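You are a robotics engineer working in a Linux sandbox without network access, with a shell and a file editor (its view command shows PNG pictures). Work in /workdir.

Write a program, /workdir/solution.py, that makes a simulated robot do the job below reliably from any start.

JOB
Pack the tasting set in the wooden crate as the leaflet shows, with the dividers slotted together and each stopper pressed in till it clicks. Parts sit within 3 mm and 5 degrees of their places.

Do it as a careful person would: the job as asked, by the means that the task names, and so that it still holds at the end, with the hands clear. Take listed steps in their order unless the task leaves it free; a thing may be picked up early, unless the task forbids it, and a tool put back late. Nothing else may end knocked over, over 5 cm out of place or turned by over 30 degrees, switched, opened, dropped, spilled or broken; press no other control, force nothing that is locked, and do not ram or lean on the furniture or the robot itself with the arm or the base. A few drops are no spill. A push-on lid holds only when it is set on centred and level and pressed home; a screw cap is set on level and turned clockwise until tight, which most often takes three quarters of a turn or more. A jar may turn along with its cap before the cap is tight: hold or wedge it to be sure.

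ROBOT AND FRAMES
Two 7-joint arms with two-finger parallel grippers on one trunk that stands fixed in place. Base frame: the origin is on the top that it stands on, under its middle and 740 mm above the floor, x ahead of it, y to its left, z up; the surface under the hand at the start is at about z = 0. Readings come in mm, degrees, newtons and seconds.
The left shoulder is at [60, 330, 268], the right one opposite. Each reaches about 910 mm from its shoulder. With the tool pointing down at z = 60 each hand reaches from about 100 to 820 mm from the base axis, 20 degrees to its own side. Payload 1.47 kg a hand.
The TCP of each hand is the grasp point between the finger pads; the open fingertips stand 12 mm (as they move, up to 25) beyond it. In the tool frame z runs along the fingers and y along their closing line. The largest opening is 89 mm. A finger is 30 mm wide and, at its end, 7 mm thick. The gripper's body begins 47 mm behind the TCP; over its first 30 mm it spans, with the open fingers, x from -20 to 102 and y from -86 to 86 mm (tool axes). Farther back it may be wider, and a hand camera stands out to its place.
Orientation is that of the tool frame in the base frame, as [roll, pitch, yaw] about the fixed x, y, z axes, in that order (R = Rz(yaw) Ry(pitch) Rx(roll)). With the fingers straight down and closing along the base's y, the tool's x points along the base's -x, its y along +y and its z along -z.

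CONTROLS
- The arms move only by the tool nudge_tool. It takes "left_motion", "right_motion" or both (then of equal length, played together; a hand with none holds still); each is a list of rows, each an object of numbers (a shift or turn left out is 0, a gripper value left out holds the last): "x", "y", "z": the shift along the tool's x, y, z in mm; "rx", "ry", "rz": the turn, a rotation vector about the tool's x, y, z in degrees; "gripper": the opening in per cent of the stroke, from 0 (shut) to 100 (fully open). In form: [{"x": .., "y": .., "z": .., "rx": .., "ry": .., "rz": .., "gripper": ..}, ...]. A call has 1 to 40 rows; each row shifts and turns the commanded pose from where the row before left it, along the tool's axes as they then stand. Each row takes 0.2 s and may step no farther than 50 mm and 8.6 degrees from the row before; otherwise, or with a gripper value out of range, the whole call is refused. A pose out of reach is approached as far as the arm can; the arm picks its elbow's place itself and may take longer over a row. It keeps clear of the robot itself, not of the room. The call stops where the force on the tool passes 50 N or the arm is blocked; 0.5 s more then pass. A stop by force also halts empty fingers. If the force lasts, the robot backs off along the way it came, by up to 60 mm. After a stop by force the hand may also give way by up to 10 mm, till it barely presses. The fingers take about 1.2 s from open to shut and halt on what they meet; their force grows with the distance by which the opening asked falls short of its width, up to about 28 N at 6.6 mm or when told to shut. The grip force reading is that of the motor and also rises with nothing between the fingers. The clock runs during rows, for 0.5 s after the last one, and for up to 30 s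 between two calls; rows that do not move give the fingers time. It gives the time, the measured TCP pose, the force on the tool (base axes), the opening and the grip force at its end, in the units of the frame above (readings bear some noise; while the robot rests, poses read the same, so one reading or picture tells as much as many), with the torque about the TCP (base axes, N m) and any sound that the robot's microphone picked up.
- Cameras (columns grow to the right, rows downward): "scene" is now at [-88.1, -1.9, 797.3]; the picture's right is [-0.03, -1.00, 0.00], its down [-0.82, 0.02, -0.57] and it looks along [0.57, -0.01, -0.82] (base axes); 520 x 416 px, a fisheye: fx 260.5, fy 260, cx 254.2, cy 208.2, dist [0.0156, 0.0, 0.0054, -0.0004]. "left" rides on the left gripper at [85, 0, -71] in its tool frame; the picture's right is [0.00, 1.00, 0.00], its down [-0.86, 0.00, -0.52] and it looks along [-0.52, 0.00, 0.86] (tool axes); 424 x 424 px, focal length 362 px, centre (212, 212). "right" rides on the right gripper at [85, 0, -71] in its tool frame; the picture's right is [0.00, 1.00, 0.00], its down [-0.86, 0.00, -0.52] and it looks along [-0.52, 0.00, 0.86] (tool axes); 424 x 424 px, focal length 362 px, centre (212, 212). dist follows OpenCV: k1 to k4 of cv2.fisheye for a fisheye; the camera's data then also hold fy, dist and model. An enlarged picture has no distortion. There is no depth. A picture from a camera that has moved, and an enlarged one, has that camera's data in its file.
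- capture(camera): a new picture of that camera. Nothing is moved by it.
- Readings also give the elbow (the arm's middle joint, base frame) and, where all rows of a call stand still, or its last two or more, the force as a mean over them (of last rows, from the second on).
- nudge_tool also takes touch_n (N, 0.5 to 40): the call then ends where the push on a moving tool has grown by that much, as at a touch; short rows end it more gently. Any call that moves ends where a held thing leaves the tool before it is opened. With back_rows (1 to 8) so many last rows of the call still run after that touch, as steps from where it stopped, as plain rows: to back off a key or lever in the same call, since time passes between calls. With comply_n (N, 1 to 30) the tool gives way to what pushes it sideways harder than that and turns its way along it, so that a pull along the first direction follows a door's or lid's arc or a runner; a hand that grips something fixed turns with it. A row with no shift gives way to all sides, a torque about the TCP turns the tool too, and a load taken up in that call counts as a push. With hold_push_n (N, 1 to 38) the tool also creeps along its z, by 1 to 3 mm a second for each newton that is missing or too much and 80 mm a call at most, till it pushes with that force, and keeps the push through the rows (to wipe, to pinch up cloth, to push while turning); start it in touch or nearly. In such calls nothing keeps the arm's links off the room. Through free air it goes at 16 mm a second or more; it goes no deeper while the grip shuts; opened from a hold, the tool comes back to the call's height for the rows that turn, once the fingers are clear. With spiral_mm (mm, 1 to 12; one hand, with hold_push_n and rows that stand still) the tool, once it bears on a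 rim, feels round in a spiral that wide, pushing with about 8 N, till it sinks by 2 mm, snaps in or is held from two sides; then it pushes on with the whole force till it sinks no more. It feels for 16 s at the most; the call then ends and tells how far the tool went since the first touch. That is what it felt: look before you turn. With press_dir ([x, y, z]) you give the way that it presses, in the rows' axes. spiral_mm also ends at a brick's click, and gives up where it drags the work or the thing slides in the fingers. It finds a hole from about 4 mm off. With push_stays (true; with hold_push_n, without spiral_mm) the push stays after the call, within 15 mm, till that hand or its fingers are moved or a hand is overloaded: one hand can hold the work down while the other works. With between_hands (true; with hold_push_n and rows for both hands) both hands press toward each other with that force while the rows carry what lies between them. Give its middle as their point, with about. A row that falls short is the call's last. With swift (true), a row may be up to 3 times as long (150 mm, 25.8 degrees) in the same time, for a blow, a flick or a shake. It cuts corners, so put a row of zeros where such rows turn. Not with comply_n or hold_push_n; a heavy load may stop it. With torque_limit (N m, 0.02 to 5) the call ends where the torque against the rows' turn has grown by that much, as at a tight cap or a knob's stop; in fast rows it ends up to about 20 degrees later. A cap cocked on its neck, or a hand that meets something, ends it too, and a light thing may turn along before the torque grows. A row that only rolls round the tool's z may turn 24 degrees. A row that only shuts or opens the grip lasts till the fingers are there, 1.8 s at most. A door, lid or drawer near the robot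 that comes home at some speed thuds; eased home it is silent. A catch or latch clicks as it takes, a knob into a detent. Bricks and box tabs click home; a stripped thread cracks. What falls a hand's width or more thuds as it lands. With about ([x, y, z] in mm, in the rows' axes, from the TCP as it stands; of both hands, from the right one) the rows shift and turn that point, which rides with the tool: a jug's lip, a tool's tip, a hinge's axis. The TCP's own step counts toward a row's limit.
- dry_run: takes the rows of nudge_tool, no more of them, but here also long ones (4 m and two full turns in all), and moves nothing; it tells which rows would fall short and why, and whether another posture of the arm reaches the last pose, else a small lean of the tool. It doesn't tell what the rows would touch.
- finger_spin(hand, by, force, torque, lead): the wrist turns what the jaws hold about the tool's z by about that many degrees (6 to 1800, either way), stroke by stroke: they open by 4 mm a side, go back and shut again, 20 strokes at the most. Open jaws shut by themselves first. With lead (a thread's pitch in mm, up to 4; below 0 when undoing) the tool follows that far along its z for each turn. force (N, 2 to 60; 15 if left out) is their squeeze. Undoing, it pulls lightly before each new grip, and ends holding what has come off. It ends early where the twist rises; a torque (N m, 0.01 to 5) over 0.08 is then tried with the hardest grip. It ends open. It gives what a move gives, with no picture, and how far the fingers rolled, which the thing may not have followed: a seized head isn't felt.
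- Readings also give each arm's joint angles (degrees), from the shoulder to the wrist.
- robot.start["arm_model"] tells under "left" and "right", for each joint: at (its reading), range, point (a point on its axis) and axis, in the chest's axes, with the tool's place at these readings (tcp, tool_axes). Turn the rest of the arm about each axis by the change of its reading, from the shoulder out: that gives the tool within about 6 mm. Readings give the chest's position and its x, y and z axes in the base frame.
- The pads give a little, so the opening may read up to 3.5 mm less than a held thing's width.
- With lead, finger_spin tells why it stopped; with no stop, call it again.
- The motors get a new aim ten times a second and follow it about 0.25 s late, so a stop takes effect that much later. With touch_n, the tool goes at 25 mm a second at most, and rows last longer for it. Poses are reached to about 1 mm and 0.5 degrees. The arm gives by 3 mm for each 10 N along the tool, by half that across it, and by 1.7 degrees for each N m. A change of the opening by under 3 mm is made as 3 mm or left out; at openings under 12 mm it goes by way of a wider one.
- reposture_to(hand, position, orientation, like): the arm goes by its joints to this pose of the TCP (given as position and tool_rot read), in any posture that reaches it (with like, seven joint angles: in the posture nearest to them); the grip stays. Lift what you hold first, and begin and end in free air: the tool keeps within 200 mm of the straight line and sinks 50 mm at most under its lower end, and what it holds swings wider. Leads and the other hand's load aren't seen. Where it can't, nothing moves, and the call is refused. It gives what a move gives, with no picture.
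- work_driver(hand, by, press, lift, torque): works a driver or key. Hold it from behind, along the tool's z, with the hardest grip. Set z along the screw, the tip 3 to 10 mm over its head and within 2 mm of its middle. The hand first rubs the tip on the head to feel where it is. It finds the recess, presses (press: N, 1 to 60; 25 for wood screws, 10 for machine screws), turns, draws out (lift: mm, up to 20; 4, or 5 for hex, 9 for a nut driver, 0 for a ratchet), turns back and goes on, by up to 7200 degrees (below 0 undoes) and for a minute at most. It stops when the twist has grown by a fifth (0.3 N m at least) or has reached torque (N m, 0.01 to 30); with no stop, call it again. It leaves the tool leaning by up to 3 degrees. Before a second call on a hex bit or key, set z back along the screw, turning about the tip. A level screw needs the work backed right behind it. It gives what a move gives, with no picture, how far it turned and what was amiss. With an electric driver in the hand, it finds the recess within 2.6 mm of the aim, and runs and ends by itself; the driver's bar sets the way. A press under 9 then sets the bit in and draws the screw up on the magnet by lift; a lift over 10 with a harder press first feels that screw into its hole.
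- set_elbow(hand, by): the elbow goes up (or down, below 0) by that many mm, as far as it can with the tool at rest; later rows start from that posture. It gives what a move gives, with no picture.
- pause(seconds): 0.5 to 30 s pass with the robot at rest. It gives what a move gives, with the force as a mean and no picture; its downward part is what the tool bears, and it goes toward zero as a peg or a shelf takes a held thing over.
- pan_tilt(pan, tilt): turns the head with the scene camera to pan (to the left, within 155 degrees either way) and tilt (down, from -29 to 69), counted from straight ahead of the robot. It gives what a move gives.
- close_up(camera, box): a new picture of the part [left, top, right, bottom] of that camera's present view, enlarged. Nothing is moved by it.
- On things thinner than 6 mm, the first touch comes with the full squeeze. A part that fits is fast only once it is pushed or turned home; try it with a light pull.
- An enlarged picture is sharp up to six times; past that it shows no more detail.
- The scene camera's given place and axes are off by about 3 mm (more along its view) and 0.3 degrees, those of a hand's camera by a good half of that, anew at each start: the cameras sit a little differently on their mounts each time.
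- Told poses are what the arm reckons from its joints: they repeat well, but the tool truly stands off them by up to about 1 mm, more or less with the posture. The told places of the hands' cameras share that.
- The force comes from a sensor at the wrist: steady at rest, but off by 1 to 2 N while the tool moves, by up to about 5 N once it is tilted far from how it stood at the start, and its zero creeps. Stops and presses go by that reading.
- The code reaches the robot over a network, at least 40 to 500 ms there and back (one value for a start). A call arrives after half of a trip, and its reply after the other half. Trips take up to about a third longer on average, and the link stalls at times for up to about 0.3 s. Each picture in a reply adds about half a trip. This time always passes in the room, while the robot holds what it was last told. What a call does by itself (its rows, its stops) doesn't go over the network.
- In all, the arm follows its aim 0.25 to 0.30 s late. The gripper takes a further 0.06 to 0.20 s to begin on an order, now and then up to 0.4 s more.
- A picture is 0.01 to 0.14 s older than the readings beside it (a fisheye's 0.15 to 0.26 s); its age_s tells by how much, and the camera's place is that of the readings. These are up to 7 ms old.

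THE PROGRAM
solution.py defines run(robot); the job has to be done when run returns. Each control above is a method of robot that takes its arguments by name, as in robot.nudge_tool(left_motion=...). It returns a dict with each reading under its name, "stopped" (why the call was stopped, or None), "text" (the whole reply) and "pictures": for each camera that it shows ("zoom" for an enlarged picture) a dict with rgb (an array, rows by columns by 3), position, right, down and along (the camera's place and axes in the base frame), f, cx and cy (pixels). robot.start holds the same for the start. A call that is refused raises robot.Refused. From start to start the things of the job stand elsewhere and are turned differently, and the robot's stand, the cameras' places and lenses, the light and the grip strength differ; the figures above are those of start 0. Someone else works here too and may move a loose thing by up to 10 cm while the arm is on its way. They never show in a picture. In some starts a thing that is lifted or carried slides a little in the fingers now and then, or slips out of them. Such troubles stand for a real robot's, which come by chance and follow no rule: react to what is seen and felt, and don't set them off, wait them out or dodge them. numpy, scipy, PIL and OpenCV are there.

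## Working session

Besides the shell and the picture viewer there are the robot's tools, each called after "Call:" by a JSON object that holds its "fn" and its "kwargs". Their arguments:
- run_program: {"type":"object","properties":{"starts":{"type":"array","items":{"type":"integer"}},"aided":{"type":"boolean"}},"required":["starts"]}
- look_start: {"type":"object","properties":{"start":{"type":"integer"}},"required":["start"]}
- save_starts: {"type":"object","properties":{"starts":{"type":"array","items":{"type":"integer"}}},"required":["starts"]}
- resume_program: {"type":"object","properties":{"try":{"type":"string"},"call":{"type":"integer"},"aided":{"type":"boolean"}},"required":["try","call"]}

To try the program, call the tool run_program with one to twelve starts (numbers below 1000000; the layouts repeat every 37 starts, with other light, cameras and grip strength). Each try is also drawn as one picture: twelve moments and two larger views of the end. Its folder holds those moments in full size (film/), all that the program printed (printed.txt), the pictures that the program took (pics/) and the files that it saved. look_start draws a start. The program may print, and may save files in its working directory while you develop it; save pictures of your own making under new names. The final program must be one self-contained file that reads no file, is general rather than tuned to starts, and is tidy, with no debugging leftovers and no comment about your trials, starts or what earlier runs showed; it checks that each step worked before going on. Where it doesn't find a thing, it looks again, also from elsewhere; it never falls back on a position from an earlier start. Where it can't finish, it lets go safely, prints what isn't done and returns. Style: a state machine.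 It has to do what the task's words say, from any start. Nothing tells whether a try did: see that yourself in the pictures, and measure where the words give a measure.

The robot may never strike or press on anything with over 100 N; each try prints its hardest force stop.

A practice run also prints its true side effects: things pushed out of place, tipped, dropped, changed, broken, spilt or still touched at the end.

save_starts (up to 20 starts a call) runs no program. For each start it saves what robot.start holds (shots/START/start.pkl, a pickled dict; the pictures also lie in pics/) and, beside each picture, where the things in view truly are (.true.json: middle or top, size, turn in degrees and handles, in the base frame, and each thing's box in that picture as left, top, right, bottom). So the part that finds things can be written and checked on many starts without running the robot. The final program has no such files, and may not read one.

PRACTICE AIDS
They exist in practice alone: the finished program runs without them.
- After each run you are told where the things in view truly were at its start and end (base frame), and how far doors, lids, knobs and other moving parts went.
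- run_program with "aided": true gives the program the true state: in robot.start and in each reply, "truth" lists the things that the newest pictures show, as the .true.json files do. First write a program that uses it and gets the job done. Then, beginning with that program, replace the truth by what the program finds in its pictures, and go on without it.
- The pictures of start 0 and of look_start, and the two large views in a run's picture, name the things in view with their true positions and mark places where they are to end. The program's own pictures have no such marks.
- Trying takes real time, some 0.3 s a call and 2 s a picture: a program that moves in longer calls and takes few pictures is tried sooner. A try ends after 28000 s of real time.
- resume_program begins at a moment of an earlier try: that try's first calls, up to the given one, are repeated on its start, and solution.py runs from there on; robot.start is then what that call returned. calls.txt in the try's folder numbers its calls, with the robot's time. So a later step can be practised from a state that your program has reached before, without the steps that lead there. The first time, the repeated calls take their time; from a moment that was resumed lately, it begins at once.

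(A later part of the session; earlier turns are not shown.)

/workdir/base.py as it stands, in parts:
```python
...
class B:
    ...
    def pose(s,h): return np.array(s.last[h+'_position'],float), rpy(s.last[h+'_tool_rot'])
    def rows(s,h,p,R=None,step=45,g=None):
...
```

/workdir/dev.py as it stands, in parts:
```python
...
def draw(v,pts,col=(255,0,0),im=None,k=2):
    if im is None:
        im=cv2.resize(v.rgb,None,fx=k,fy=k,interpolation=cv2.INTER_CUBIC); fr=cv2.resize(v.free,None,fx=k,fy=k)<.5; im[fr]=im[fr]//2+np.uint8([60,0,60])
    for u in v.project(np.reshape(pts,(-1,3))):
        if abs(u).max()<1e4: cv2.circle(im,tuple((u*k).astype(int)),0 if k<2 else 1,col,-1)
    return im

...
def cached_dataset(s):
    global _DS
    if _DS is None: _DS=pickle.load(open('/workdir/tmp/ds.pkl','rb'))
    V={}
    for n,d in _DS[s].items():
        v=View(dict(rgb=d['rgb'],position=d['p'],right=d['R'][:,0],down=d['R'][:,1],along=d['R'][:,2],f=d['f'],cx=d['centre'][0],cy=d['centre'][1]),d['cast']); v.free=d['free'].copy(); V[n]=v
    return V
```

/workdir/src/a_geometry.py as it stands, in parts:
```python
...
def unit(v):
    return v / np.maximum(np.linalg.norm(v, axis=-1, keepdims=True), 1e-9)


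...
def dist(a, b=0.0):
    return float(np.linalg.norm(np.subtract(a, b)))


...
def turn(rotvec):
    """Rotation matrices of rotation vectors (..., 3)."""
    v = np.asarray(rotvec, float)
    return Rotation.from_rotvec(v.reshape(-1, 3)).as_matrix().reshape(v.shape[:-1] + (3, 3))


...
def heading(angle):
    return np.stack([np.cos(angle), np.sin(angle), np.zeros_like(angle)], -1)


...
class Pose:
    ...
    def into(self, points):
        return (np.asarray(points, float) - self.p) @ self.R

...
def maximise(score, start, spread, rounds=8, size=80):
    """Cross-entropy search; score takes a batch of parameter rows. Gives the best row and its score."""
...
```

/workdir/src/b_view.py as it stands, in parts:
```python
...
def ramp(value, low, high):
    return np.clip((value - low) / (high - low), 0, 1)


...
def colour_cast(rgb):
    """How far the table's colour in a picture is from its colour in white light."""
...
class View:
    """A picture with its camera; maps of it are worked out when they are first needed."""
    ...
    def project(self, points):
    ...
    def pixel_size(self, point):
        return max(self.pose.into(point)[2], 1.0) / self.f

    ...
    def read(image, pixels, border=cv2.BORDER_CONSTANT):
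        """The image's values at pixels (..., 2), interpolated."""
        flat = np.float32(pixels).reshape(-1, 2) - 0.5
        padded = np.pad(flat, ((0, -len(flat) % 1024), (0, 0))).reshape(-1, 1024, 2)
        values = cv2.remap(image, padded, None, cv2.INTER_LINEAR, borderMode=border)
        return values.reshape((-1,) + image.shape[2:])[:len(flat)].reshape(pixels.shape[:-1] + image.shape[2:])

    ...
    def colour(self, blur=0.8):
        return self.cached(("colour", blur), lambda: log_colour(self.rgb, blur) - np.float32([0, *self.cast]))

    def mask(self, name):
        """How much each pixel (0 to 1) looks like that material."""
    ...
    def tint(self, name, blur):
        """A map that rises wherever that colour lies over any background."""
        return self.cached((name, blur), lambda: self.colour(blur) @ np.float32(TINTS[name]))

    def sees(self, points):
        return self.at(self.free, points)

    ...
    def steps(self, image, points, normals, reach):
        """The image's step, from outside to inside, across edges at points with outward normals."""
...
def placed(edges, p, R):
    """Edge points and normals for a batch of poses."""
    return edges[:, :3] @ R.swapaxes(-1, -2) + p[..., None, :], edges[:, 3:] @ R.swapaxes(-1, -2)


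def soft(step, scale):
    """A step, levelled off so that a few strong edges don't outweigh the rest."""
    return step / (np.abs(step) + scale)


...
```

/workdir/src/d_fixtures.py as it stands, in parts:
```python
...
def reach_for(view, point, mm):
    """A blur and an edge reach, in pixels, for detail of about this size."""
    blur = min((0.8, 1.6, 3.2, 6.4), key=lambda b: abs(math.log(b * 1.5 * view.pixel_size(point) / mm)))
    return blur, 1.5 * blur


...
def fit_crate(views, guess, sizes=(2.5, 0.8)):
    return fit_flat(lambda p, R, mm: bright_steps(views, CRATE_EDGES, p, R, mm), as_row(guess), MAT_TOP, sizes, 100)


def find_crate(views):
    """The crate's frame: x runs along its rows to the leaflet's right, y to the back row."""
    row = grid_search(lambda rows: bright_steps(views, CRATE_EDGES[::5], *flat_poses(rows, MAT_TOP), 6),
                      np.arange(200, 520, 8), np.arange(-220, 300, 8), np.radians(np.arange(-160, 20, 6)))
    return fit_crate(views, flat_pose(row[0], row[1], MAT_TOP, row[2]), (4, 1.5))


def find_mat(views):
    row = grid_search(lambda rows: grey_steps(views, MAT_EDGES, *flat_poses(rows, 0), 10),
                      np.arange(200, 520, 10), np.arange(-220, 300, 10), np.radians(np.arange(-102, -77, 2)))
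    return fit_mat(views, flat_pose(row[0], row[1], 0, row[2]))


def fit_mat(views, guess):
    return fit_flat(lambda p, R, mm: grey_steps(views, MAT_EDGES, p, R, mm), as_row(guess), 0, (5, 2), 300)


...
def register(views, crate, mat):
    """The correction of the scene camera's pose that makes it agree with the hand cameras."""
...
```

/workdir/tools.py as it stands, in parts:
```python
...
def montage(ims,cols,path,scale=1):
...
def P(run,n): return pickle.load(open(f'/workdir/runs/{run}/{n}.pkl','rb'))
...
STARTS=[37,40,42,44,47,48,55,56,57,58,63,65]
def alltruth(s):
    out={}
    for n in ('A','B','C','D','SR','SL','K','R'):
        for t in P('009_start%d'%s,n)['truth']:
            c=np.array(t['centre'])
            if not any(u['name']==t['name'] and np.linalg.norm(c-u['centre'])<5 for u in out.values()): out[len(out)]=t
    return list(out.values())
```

View /workdir/tmp/m.png

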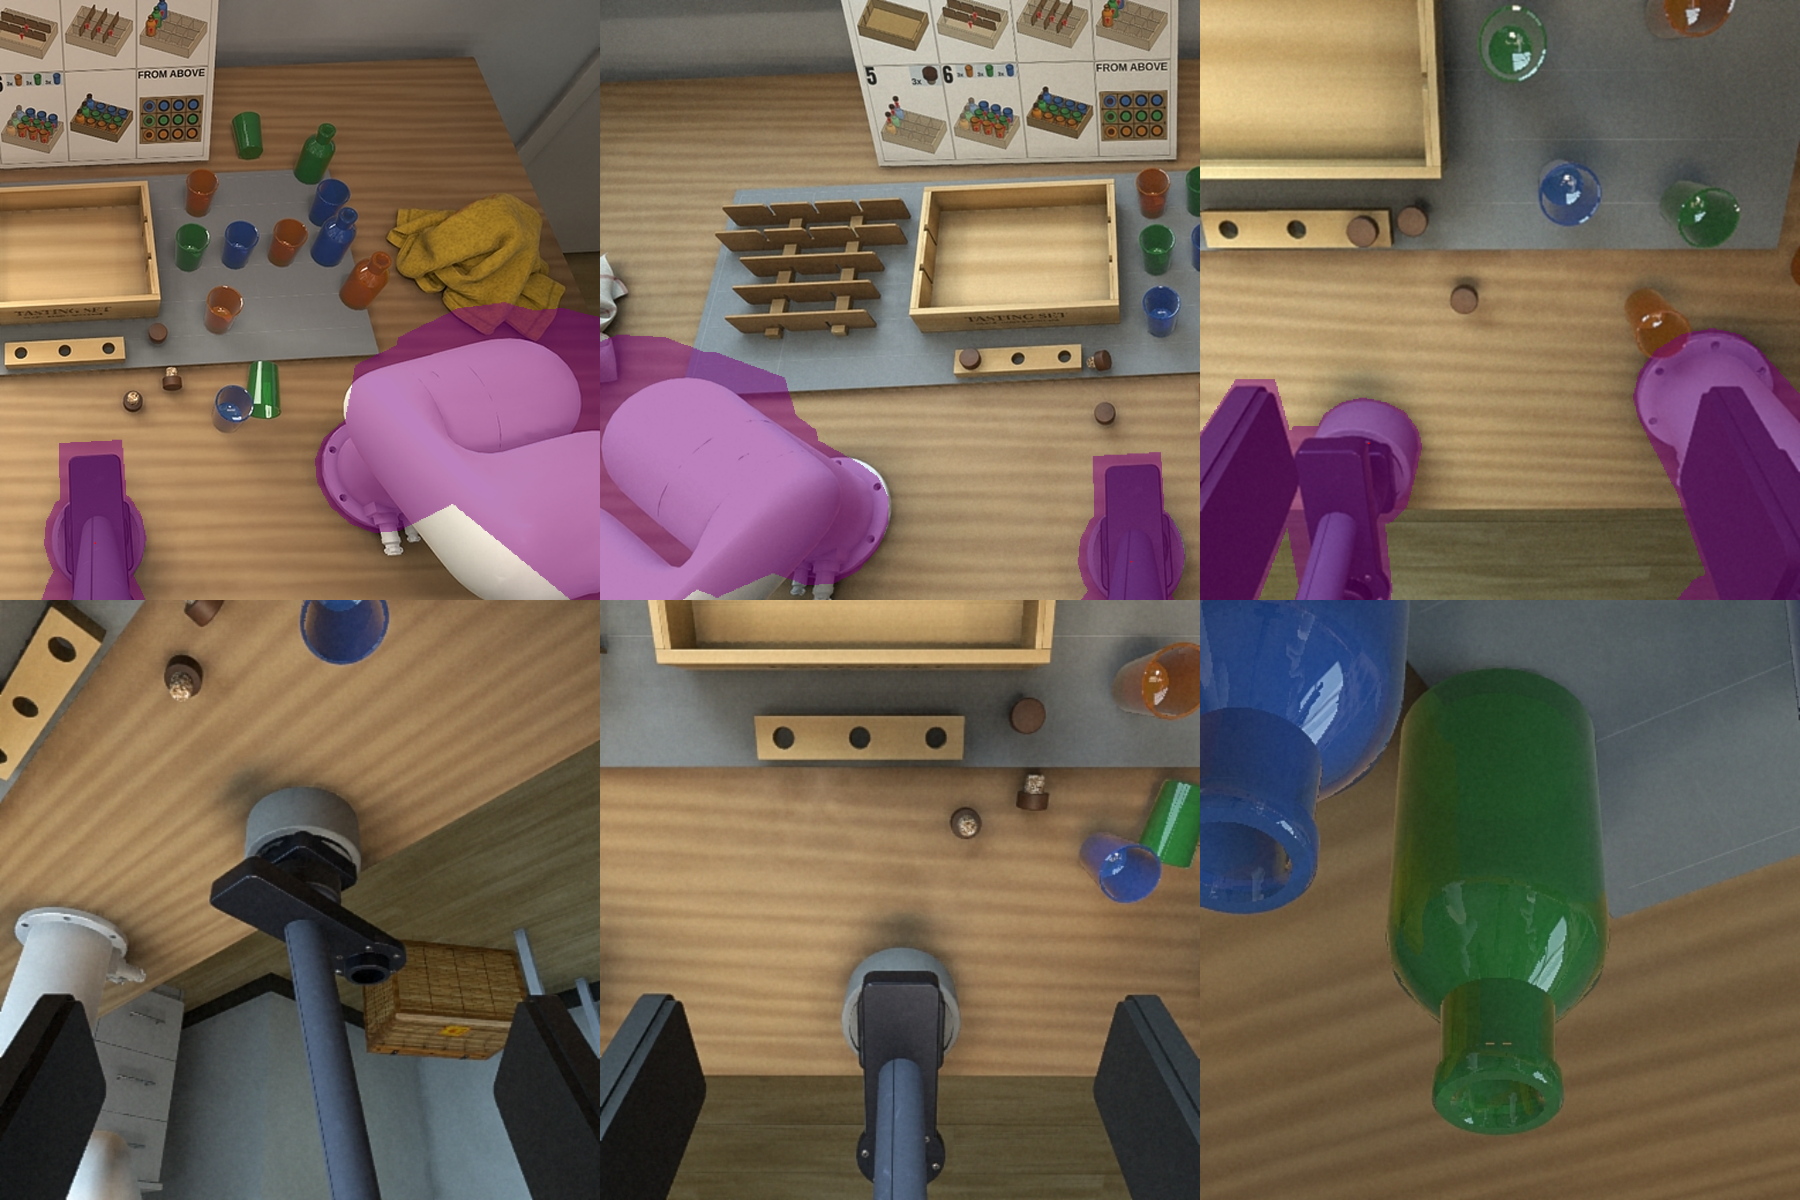

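```bash
cd /workdir && cat > src/e_solids.py <<'EOF'

# ---------------------------------------------------------------- glasses, bottles and stoppers

class Shape:
    """A solid of revolution. Heights count from its middle; its outline runs from the foot to the top."""

    def __init__(self, name, outline, rings, spacing, rest):
        self.name, self.rest = name, rest     # rest: the middle's height and the axis's rise when it lies
        outline = np.array(outline, float)
        self.half = outline[-1, 0] / 2
        self.outline = outline - [self.half, 0]
        self.radius = outline[:, 1].max()
        closed = np.vstack([(-self.half, 0), self.outline, (self.half, 0)])
        faces = unit(np.diff(closed, axis=0) * [1, -1])[:, ::-1]     # outward normals, as (axial, radial)
        bands = [(a + (b - a) * (i + 0.5) / n, face, dist(a, b) / n) for a, b, face in zip(closed, closed[1:], faces)
                 for n in [max(1, round(dist(a, b) / spacing))] for i in range(n)]
        skin = [(*self.ring(h, r, angle), *self.ring(*face, angle), 2 * math.pi * r * width / count)
                for k, ((h, r), face, width) in enumerate(bands) for count in [max(3, round(6.3 * r / spacing))]
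                for angle in 2 * math.pi * (np.arange(count) + k / 2) / count]
        self.skin = np.array(skin)            # point, normal, area
        self.flanks = np.array([(a + (b - a) * t).tolist() + [*face, dist(a, b) / n]
                                for a, b, face in zip(closed, closed[1:], faces) if face[1] > 0.5
                                for n in [max(1, round(2 * dist(a, b) / spacing))] for t in (np.arange(n) + 0.5) / n])
        self.corners = [(*closed[i], faces[i - 1], faces[i], weight) for i, weight in rings]

    @staticmethod
    def ring(height, radius, angle):
        return radius * math.cos(angle), radius * math.sin(angle), height

    def radius_at(self, height):
        return np.interp(height, *self.outline.T)

    def distance(self, height, radius):
        """Roughly how far points lie outside it."""
        side = radius - self.radius_at(height)
        for h, r in self.outline:
            side = np.minimum(side, np.hypot(radius - r, height - h))
        end = np.abs(height) - self.half
        return np.hypot(side.clip(0), end.clip(0)) + np.maximum(side, end).clip(None, 0)


GLASS = Shape("glass", [(0, 18), (60, 22)], [(1, 0.5), (2, 1.5)], 10, (20.0, rad(3.8)))
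BOTTLE = Shape("bottle", [(0, 22), (56, 22), (65, 18.5), (75, 10), (90, 10), (90.5, 11.5), (95, 11.5)],
               [(1, 0.7), (7, 2.0)], 11, (22.0, 0.0))
STOPPER = Shape("stopper", [(0, 7), (13, 7), (13.01, 12), (24, 12)], [(3, 1.0), (4, 1.5)], 5, (10.5, rad(15)))
CORK_LENGTH, GLASS_WALL = 13.0, 2.0


def frames(axes):
    """Rotation matrices whose z axes are these."""
    x = unit(np.cross(axes, [0.61, 0.79, 0.03]))
    return np.stack([x, np.cross(axes, x), axes], -1)


@dataclass(eq=False)
class Solid:
    shape: Shape
    colour: str
    p: np.ndarray        # its middle
    axis: np.ndarray     # from its foot to its top

    def __str__(self):
        return self.shape.name if self.shape is STOPPER else f"{self.colour} {self.shape.name}"

    def moved(self, pose):
        return replace(self, p=pose.out(self.p), axis=pose.R @ self.axis)

    def along(self, height):
        return self.p + np.multiply.outer(height, self.axis)

    def skin(self):
        return Pose(self.p, frames(self.axis)).out(self.shape.skin[:, :3])

    def distance(self, points):
        height = (points - self.p) @ self.axis
        return self.shape.distance(height, np.linalg.norm(points - self.along(height), axis=-1))

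    @property
    def tilt(self):
        return math.acos(np.clip(self.axis[2], -1, 1))

    @property
    def lowest(self):
        h, r = self.shape.outline.T
        return float((self.p[2] + h * self.axis[2] - r * math.sin(self.tilt)).min())

    def silhouette(self, view, grow=0.0):
        """Its outline's filling, as a picture."""
        image = np.zeros(view.free.shape, np.uint8)
        frame, around = Pose(self.p, frames(self.axis)), heading(np.linspace(0, 2 * math.pi, 20))
        rings = [view.project(frame.out((r + grow) * around + h * (1 + grow / self.shape.half) * Z))
                 for h, r in self.shape.outline]
        if view.pose.into(self.p)[2] > 50:
            for pair in zip(rings, rings[1:]):
                cv2.fillConvexPoly(image, cv2.convexHull(np.vstack(pair).clip(-3000, 3000).astype(np.int32)), 1)
        return image > 0


def facing_skin(view, shape, p, axes):
    """For a batch of poses: pixels of the coloured skin, and how much of the silhouette each one stands for."""
    skin = shape.skin if shape is not STOPPER else shape.skin[shape.skin[:, 2] > CORK_LENGTH - shape.half - 0.1]
    points, normals = placed(skin[:, :6], p, frames(axes))
    return view.project(points), skin[:, 6] * dot(normals, unit(view.pose.p - p)[:, None]).clip(0)


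def outline_edges(eye, shape, p, axes):
    """For a batch of poses: points, outward normals and lengths of the edges that show from the eye."""
    offset = eye - p
    height = dot(offset, axes)[:, None]
    near = unit(offset - height * axes + 1e-6)
    away = dot(offset, near)[:, None]
    side = np.cross(axes, near)

    def place(h, radial, cos, sin):
        return h[..., None] * axes[:, None] + radial[..., None] * (cos[..., None] * near[:, None] + sin[..., None] * side[:, None])
    parts = []
    h, r, axial, radial, length = shape.flanks.T
    cos = (r - (height - h) * axial / radial) / np.maximum(away, 1e-6)
    length = length * ramp(np.abs(cos), 1, 0.8) * (away / np.hypot(away, height))
    cos = cos.clip(-1, 1)
    for sin in (np.sqrt(1 - cos ** 2), -np.sqrt(1 - cos ** 2)):
        parts.append((place(h, r, cos, sin), place(axial, radial, cos, sin), length))
    angle = np.linspace(0, 2 * math.pi, 24, endpoint=False)[None]
    cos, sin = np.cos(angle), np.sin(angle)
    for h, r, below, above, weight in shape.corners:
        front = [ramp((axial * (height - h) + radial * (away * cos - r)) / np.hypot(away, height), -0.05, 0.05)
                 for axial, radial in (below, above)]
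        point = place(np.array(h), np.array(r), cos, sin)
        normal = unit(np.cross(place(np.array(0.0), np.array(1.0), -sin, cos), offset[:, None] - point))
        normal *= np.sign(dot(normal, place(*np.array(below + above), cos, sin)))[..., None]
        parts.append((point, normal, weight * r * 0.26 * np.abs(front[0] - front[1])))
        if shape is GLASS and h > 0:
            outward = normal * np.sign(dot(normal, place(np.array(0.0), np.array(1.0), cos, sin)))[..., None]
            parts.append((point, outward, 0.5 * r * 0.26 * front[0] * front[1]))
            parts.append((place(np.array(h), np.array(r - GLASS_WALL), cos, sin), -outward, 0.7 * r * 0.26 * front[1]))
    points, normals, lengths = (np.concatenate(part, 1) for part in zip(*parts))
    return points + p[:, None], normals, lengths


def edge_score(views, solid, p, axes, mm):
    """How well outlines at these poses lie on edges of the solid's colour; close views count most."""
    total = weight = 1e-6
    for view in views:
        points, normals, lengths = outline_edges(view.pose.p, solid.shape, p, axes)
        blur, reach = reach_for(view, solid.p, mm)
        lengths = lengths / max(view.pixel_size(solid.p), 0.3)
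        total = total + (lengths * soft(view.steps(view.tint(solid.colour, blur), points, normals, reach), 0.15)).sum(1)
        weight = weight + lengths[0] @ (0.2 + 0.8 * view.sees(points[0]))
    return total / weight


def area_score(views, images, shape, p, axes):
    """The sum of the images over the silhouettes, in square mm."""
    total = 0
    for view, image in zip(views, images):
        pixels, areas = facing_skin(view, shape, p, axes)
        total = total + (areas * view.read(image, pixels)).sum(1)
    return total


def showing(view, solid):
    """The part of its silhouette that is in view, and the part of that which has its colour."""
    pixels, areas = facing_skin(view, solid.shape, solid.p[None], solid.axis[None])
    seen = areas * view.read(view.free, pixels)
    return seen.sum() / areas.sum(), (seen * view.read(view.mask(solid.colour), pixels)).sum() / max(seen.sum(), 1e-6)


def fit_solid(views, solid, shift, swing, sizes=(2.0, 0.7), trust=0.004):
    """Fit a solid to its edges. It may shift by about each row of shift and swing by about each row of swing."""
    views = [view for view in views if showing(view, solid)[0] > 0.25]
    shift, swing = np.reshape(shift, (-1, 3)), np.reshape(swing, (-1, 3))

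    def poses(rows):
        return solid.p + rows[:, :len(shift)] @ shift, turn(rows[:, len(shift):] @ swing) @ solid.axis
    row, value = np.zeros(len(shift) + len(swing)), 0.0
    for k, mm in enumerate(sizes if views else ()):
        row, value = maximise(lambda rows: edge_score(views, solid, *poses(rows), mm) - trust * (rows ** 2).sum(1),
                              row, np.full(len(row), 0.4 ** k), 4 + len(row) // 2, 20 + 8 * len(row))
    p, axis = poses(row[None])
    return replace(solid, p=p[0], axis=axis[0]), value


def settle(views, solid, ground, spread=3.0):
    """Fit a solid that rests on something; one that stands is set squarely on the ground under it."""
    across = frames(solid.axis).T[:2]
    solid, value = fit_solid(views, solid, spread * np.diag([1, 1, 0.7]), rad(6) * across)
    if abs(solid.axis[2]) > math.cos(rad(9 if solid.shape is not STOPPER else 20)):
        height = min(ground(solid.p[None], True)[0], key=lambda z: abs(z + solid.shape.half - solid.p[2]))
        square = replace(solid, p=np.append(solid.p[:2], height + solid.shape.half), axis=np.sign(solid.axis[2]) * Z)
        square, square_value = fit_solid(views, square, 1.5 * np.eye(3)[:2], [], (1.2, 0.7))
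        if square_value > 0.85 * value:
            return square, square_value
    return solid, value


def resting(shape, rows, stance, ground):
    """Middles and axes for rows of x, y and yaw, for things that stand (1), lie (0) or stand on their heads (-1)."""
    height, rise = (shape.half, stance * math.pi / 2) if stance else shape.rest
    return (np.column_stack([rows[:, :2], ground(rows) + height]),
            math.cos(rise) * heading(rows[:, 2]) + math.sin(rise) * Z)


class Finder:
    """Finds solids one by one, each time the one that explains most of the coloured pixels still left."""

    def __init__(self, views, ground, region):
        self.views, self.ground, self.region = views, ground, region
        self.left = [view.free.copy() for view in views]

    def explain(self, solid):
        for view, left in zip(self.views, self.left):
            left[solid.silhouette(view, 1.5)] = 0

    def evidence(self, colour):
        images = []
        for view, left in zip(self.views, self.left):
            own = view.mask(colour)
            other = sum(view.mask(name) for name in COLOURS if name != colour).clip(0, 1)
            other = 0 if colour == "brown" else other
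            images.append(left * (own - 0.7 * (1 - own) * (1 - other)))
        return images

    def seeds(self, images, shape):
        """The places where most views agree on the colour."""
        step = shape.radius / 4
        low, high = self.region
        grid = np.stack(np.meshgrid(np.arange(low[0], high[0], step), np.arange(low[1], high[1], step), [0.0]), -1)[:, :, 0]
        grid[..., 2] = self.ground(grid.reshape(-1, 3)).reshape(grid.shape[:2]) + shape.radius + 4
        votes = sum(view.at(image, grid) for view, image in zip(self.views, images))
        votes = cv2.GaussianBlur(votes, (0, 0), 1.5)
        peaks = (votes == cv2.dilate(votes, np.ones((9, 9)))) & (votes > 0.1)
        return grid[peaks][np.argsort(-votes[peaks])]

    def guesses(self, images, shape, colour, seed):
        """The best pose of each stance near a seed, with its score."""
        found = []
        for stance in (1, 0, -1) if shape is not BOTTLE else (1, 0):
            def score(rows):
                return area_score(self.views, images, shape, *resting(shape, rows, stance, self.ground))
            starts = np.array([(*seed[:2], yaw) for yaw in np.arange(0, 6.2, math.pi / 8 if stance == 0 else 7)])
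            start = starts[score(starts).argmax()]
            for flip in (0, math.pi) if stance == 0 else (0,):
                row, value = maximise(score, start + [0, 0, flip], [0.3 * shape.half] * 2 + [0.25], 5, 30)
                p, axis = resting(shape, row[None], stance, self.ground)
                found.append((value, Solid(shape, colour, p[0], axis[0])))
        return found

    def next(self, shapes, colour, known):
        """The best solid of these shapes and this colour that does not stand inside a known one."""
        images = self.evidence(colour)
        options = [option for seed in self.seeds(images, shapes[0])[:3] for shape in shapes
                   for option in self.guesses(images, shape, colour, seed)
                   if all(other.distance(option[1].p[None])[0] > 0.5 * shape.radius for other in known)]
        options.sort(key=lambda option: -option[0])
        best = None
        for area, guess in options[:3]:
            if area > max(0.8 * options[0][0], 0.6 * guess.shape.radius ** 2) and dist(guess.p, options[0][1].p) < 40:
                solid, edges = settle(self.views, guess, self.ground)
                value = edges + 0.5 * area / options[0][0]
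                if best is None or value > best[0]:
                    best = value, solid, edges, area
        return best
EOF
cat > tmp/sol.py <<'EOF'
exec(open('/workdir/dev.py').read())
ims=[]
for s in map(int,sys.argv[1:]) if len(sys.argv)>1 else STARTS:
    V=cached_dataset(s); T=alltruth(s); t0=time.time()
    S=[V['SL'],V['SR']]; H=[V[n] for n in 'ABCD']
    crate,q=find_crate(S); mat,qm=find_mat(S); C,qc=fit_crate([V['C']],crate,(5,2.5,.8)); mat,_=fit_mat(H,mat); mount=register(S,C,mat)
    for v in S: v.pose=v.pose@mount
    def ground(p,all=False):
        q=np.abs(mat.into(np.c_[p[:,:2],np.zeros(len(p))])[:,:2]); z=9.0*(q<MAT_HALF).all(1)
        return np.c_[z,z*0,z*0+9,z*0+12] if all else z
    t1=time.time()
    F=Finder(H+[V['SR']],ground,((-60,-600),(690,200))); found=[]; log=[]
    for col in COLOURS[::-1]:
        need=[BOTTLE,GLASS,GLASS,GLASS]
        while need:
            b=F.next(list(dict.fromkeys(need)),col,found)
            if b is None: log.append('MISSING %s'%col); break
            found.append(b[1]); need.remove(b[1].shape); F.explain(b[1]); b[1].q=b[2:]
    t2=time.time()
    for k in range(3):
        b=F.next([STOPPER],'brown',found)
        if b is None: log.append('MISSING stopper'); break
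        found.append(b[1]); F.explain(b[1]); log.append('st %s t%.0f q%.2f a%.0f'%(b[1].p,np.degrees(b[1].tilt),b[2],b[3]))
    errs=[]
    for t in T:
        if 'bottle' in t['name'] or 'glass' in t['name']:
            c=[f for f in found if f.colour in t['name'] and f.shape.name in t['name']]
            if not c: continue
            f=min(c,key=lambda f:dist(f.p,t['centre'])); e=f.p-t['centre']; et=np.degrees(f.tilt)-t['tilt']; errs.append(dist(e))
            if dist(e)>3 or abs(et)>4: log.append('%s %s e=%s tilt %d/%.0f q%.2f a%.0f'%(f,t['centre'],e,t['tilt'],np.degrees(f.tilt),*f.q))
    print(s,'err med %.1f'%np.median(errs),'minq %.2f mina %.0f'%tuple(np.min([f.q for f in found if f.shape is not STOPPER],0)),'t %.1f %.1f %.1f'%(t1-t0,t2-t1,time.time()-t2),' | '.join(log))
    if len(sys.argv)>1:
      for n in ('A','B','D'):
        v=V[n]; pts=[]
        for f in found:
            p,_,w=outline_edges(v.pose.p,f.shape,f.p[None],f.axis[None]); pts.append(p[w>0.2])
        ims.append(cv2.resize(draw(v,np.vstack(pts),(255,255,255)),(640,640),interpolation=cv2.INTER_AREA))
if ims: montage(ims,3,'tmp/m.png')
EOF
python tmp/sol.py
```

```text
37 err med 1.6 minq 0.23 mina 2330 t 2.4 5.6 0.7 st [198.3  32.5  21. ] t0 q0.29 a755 | st [141.2  55.8  12. ] t0 q0.45 a692 | st [100.7   1.   12. ] t0 q0.49 a262 | blue glass [180.0, -100.0, 39.0] e=[-2.  -2.2  3. ] tilt 0/180 q0.41 a4217 | green bottle [383.0, -264.0, 57.0] e=[-316.3  209.7   -9.5] tilt 0/0 q0.33 a2558 | green glass [77.0, -59.0, 30.0] e=[238.4  23.2   9. ] tilt 0/0 q0.28 a5672
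40 err med 0.8 minq 0.22 mina 3230 t 2.4 4.5 0.4 st [241.9 -88.4  21. ] t0 q0.42 a1509 | st [620.3 175.7  11.2] t74 q0.62 a248 | MISSING stopper | blue glass [357.0, -206.0, 39.0] e=[ 1.3 -1.9 -4.7] tilt 0/4 q0.26 a6305 | green glass [562.0, -257.0, 20.0] e=[ 1.2 -0.8 -0.7] tilt 86/94 q0.58 a4626
42 err med 1.3 minq 0.23 mina 2980 t 1.9 4.4 0.3 st [220.7  37.5  19.3] t70 q0.52 a796 | st [157.1  29.8  12. ] t0 q0.50 a703 | MISSING stopper
44 err med 1.6 minq 0.22 mina 2712 t 1.9 4.6 0.3 st [213.3  15.   21. ] t0 q0.43 a1329 | st [173.3  37.7  12. ] t0 q0.47 a728 | MISSING stopper | blue glass [117.0, -103.0, 30.0] e=[-3.5 -2.4  0. ] tilt 0/180 q0.40 a3169 | green glass [260.0, -188.0, 39.0] e=[-3.2 -0.9  3. ] tilt 0/180 q0.37 a7043
47 err med 1.9 minq 0.21 mina 2116 t 1.8 4.5 0.6 st [195.9 -48.1  21. ] t0 q0.38 a1045 | st [178.6  23.8  24. ] t0 q0.53 a713 | st [139.1  -8.7  12. ] t0 q0.44 a645 | blue bottle [327.0, -394.0, 27.0] e=[-0.7 -2.2 -2.5] tilt 84/87 q0.61 a5508 | blue glass [83.0, -116.0, 30.0] e=[-1.7 -3.   0. ] tilt 0/180 q0.36 a2877 | green bottle [394.0, -284.0, 57.0] e=[-87.  191.7  -1.6] tilt 0/8 q0.28 a4729 | green glass [307.0, -92.0, 39.0] e=[ 87.3 -64.7   0. ] tilt 0/0 q0.24 a7500
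48 err med 1.0 minq 0.23 mina 2397 t 1.9 4.1 0.5 st [ 191.1 -107.9   12. ] t0 q0.38 a1050 | st [226.5  30.8  24. ] t0 q0.48 a780 | st [226.1  85.6  24. ] t0 q0.51 a681 | blue bottle [374.0, -443.0, 25.0] e=[183.7 166.1  22.5] tilt 86/14 q0.38 a2397 | blue glass [556.0, -272.0, 20.0] e=[-199.7   66.4   19. ] tilt 86/0 q0.27 a7458
55 err med 0.7 minq 0.20 mina 1409 t 1.9 4.2 0.7 st [235.5 -64.7  21. ] t0 q0.38 a1143 | st [ 164.5 -103.6   12. ] t0 q0.54 a882 | st [228.1 -25.1  24. ] t0 q0.47 a560 | blue glass [556.0, -342.0, 20.0] e=[ 1.6 -0.2  0.5] tilt 86/94 q0.58 a2892 | orange bottle [186.0, -436.0, 22.0] e=[-0.6  0.2 -4. ] tilt 90/87 q0.51 a6607 | orange glass [444.0, -142.0, 39.0] e=[ 2.2 -0.8 -3.6] tilt 0/3 q0.25 a5055
56 err med 1.6 minq 0.21 mina 2346 t 1.9 4.2 0.6 st [238.  -55.4  21. ] t0 q0.38 a1341 | st [191.  -74.8  12. ] t0 q0.47 a1111 | st [226.5  85.9  24. ] t0 q0.55 a718 | blue glass [121.0, -190.0, 30.0] e=[-2.7 -3.   0. ] tilt 0/180 q0.32 a2346
57 err med 2.4 minq 0.18 mina 3165 t 1.9 4.7 0.6 st [221.9  29.7  18.5] t16 q0.33 a1196 | st [139.2  53.6  12. ] t0 q0.52 a782 | st [136.2   5.9  12. ] t0 q0.50 a681 | blue bottle [404.0, -269.0, 57.0] e=[-51.  158.9  -0.5] tilt 0/0 q0.22 a3165 | blue glass [249.0, -169.0, 39.0] e=[-4.6 -3.   3.3] tilt 0/167 q0.35 a6139 | blue glass [357.0, -106.0, 39.0] e=[ 88.2 -66.2   0. ] tilt 0/0 q0.24 a5030
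58 err med 2.1 minq 0.21 mina 2681 t 1.9 4.6 0.8 st [ 188.9 -122.5   17. ] t6 q0.36 a612 | st [175.5  36.6  24. ] t0 q0.54 a610 | st [  85.9 -108.2   12. ] t0 q0.48 a589 | blue glass [396.0, -402.0, 39.0] e=[4.9 1.1 3. ] tilt 0/180 q0.33 a2977 | orange bottle [214.0, -477.0, 22.0] e=[ 1.9  2.5 -0.2] tilt 90/89 q0.53 a6047
63 err med 1.1 minq 0.23 mina 2459 t 2.0 4.5 0.7 st [ 220.  -107.4   21. ] t0 q0.55 a1560 | st [181.9 -44.6  12. ] t0 q0.43 a1038 | st [139.  -43.8  12. ] t0 q0.56 a961 | blue glass [182.0, -194.0, 34.0] e=[-4.2 -0.2 -0.1] tilt 16/167 q0.46 a6215
65 err med 1.9 minq 0.24 mina 1800 t 1.9 5.2 0.2 st [186.3  10.6  12. ] t0 q0.38 a749 | MISSING stopper | green glass [156.0, -141.0, 30.0] e=[-0.1  0.2  9. ] tilt 0/180 q0.41 a5365
```

```bash
cd /workdir && cat > tmp/t.py <<'EOF'
exec(open('/workdir/dev.py').read())
ims=[];ims2=[]
for s,n,c,col in ((37,'B',[180,-100,39],'blue'),(37,'C',[314,-35,39],'green'),(37,'A',[363,-172,39],'blue'),(65,'B',[156,-141,30],'green'),(55,'C',[444,-142,39],'orange'),(55,'SR',[444,-142,39],'orange'),(40,'B',[178,-60,12],'brown'),(65,'B',[186,10,12],'brown')):
    v=cached_dataset(s)[n]; u=v.project(np.array(c,float)); w=45/v.pixel_size(np.array(c,float))
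    g=np.stack(np.meshgrid(np.linspace(-w,w,220),np.linspace(-w,w,220)),-1)+u
    ims.append(cv2.remap(v.rgb,np.float32(g-.5),None,cv2.INTER_CUBIC)); t=cv2.remap(v.tint(col,.8),np.float32(g-.5),None,cv2.INTER_CUBIC); ims2.append(np.uint8(((t-np.percentile(t,5))*300).clip(0,255)))
montage(ims+ims2,8,'tmp/m.png')
EOF
python tmp/t.py
```

```text
(no output)
```

View /workdir/tmp/m.png

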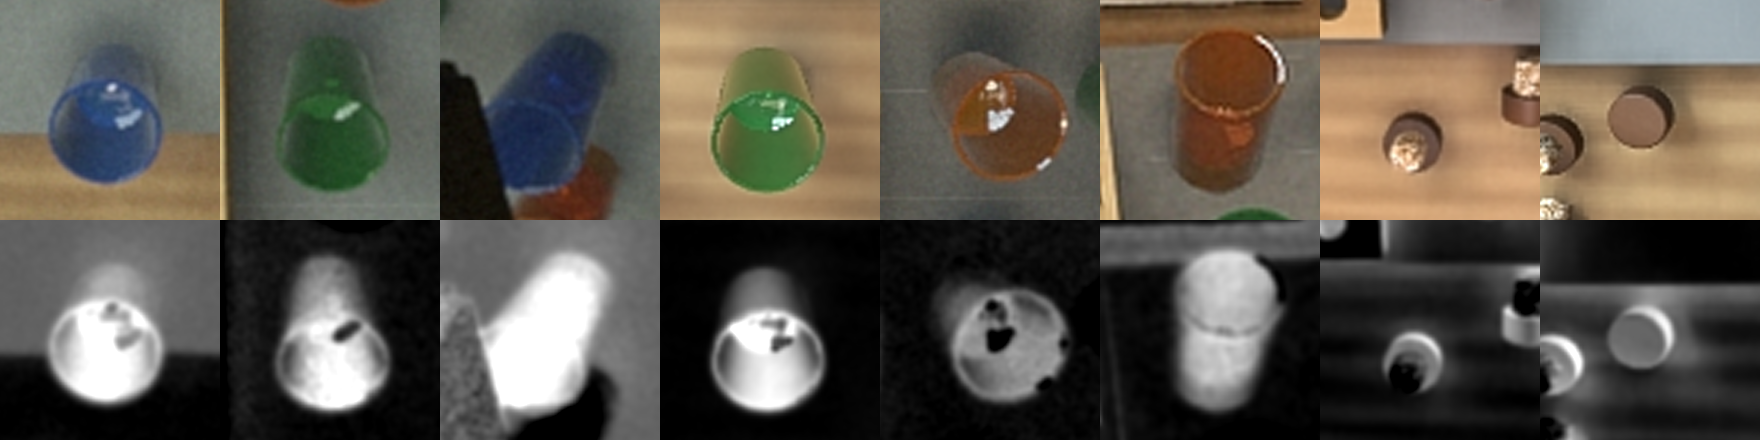

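```bash
cd /workdir && cat > tmp/t.py <<'EOF'
exec(open('/workdir/dev.py').read())
ims=[];ims2=[]
L=[(cached_dataset(s)[n],c) for s,n,c in ((40,'B',[178,-80,12]),(40,'SR',[178,-80,12]),(65,'B',[170,30,12]),(65,'C',[170,30,12]),(42,'B',[200,30,12]),(42,'C',[200,30,12]),(58,'B',[189,-122,12]))]
c=P('008_start3','mast2'); L.append((View(c,colour_cast(c['rgb'])),[178,-80,12]))
for v,c in L:
    u=v.project(np.array(c,float)); w=55/v.pixel_size(np.array(c,float))
    g=np.stack(np.meshgrid(np.linspace(-w,w,220),np.linspace(-w,w,220)),-1)+u
    l=v.colour(0.5)[...,0]; gx=cv2.Sobel(l,cv2.CV_32F,1,0)/8; gy=cv2.Sobel(l,cv2.CV_32F,0,1)/8
    a,b,d=[cv2.GaussianBlur(m,(0,0),1.6) for m in (gx*gx,gx*gy,gy*gy)]
    sp=np.sqrt(((a+d)/2-np.sqrt((a-d)**2/4+b*b)).clip(0)); sp=sp/np.median(sp)
    m=np.dstack([v.mask('brown'),ramp(sp,3,6),0*l])
    ims.append(cv2.remap(v.rgb,np.float32(g-.5),None,cv2.INTER_CUBIC)); ims2.append(np.uint8(255*cv2.remap(np.float32(m),np.float32(g-.5),None,cv2.INTER_LINEAR)))
montage(ims+ims2,8,'tmp/m.png')
EOF
python tmp/t.py
```

```text
(no output)
```

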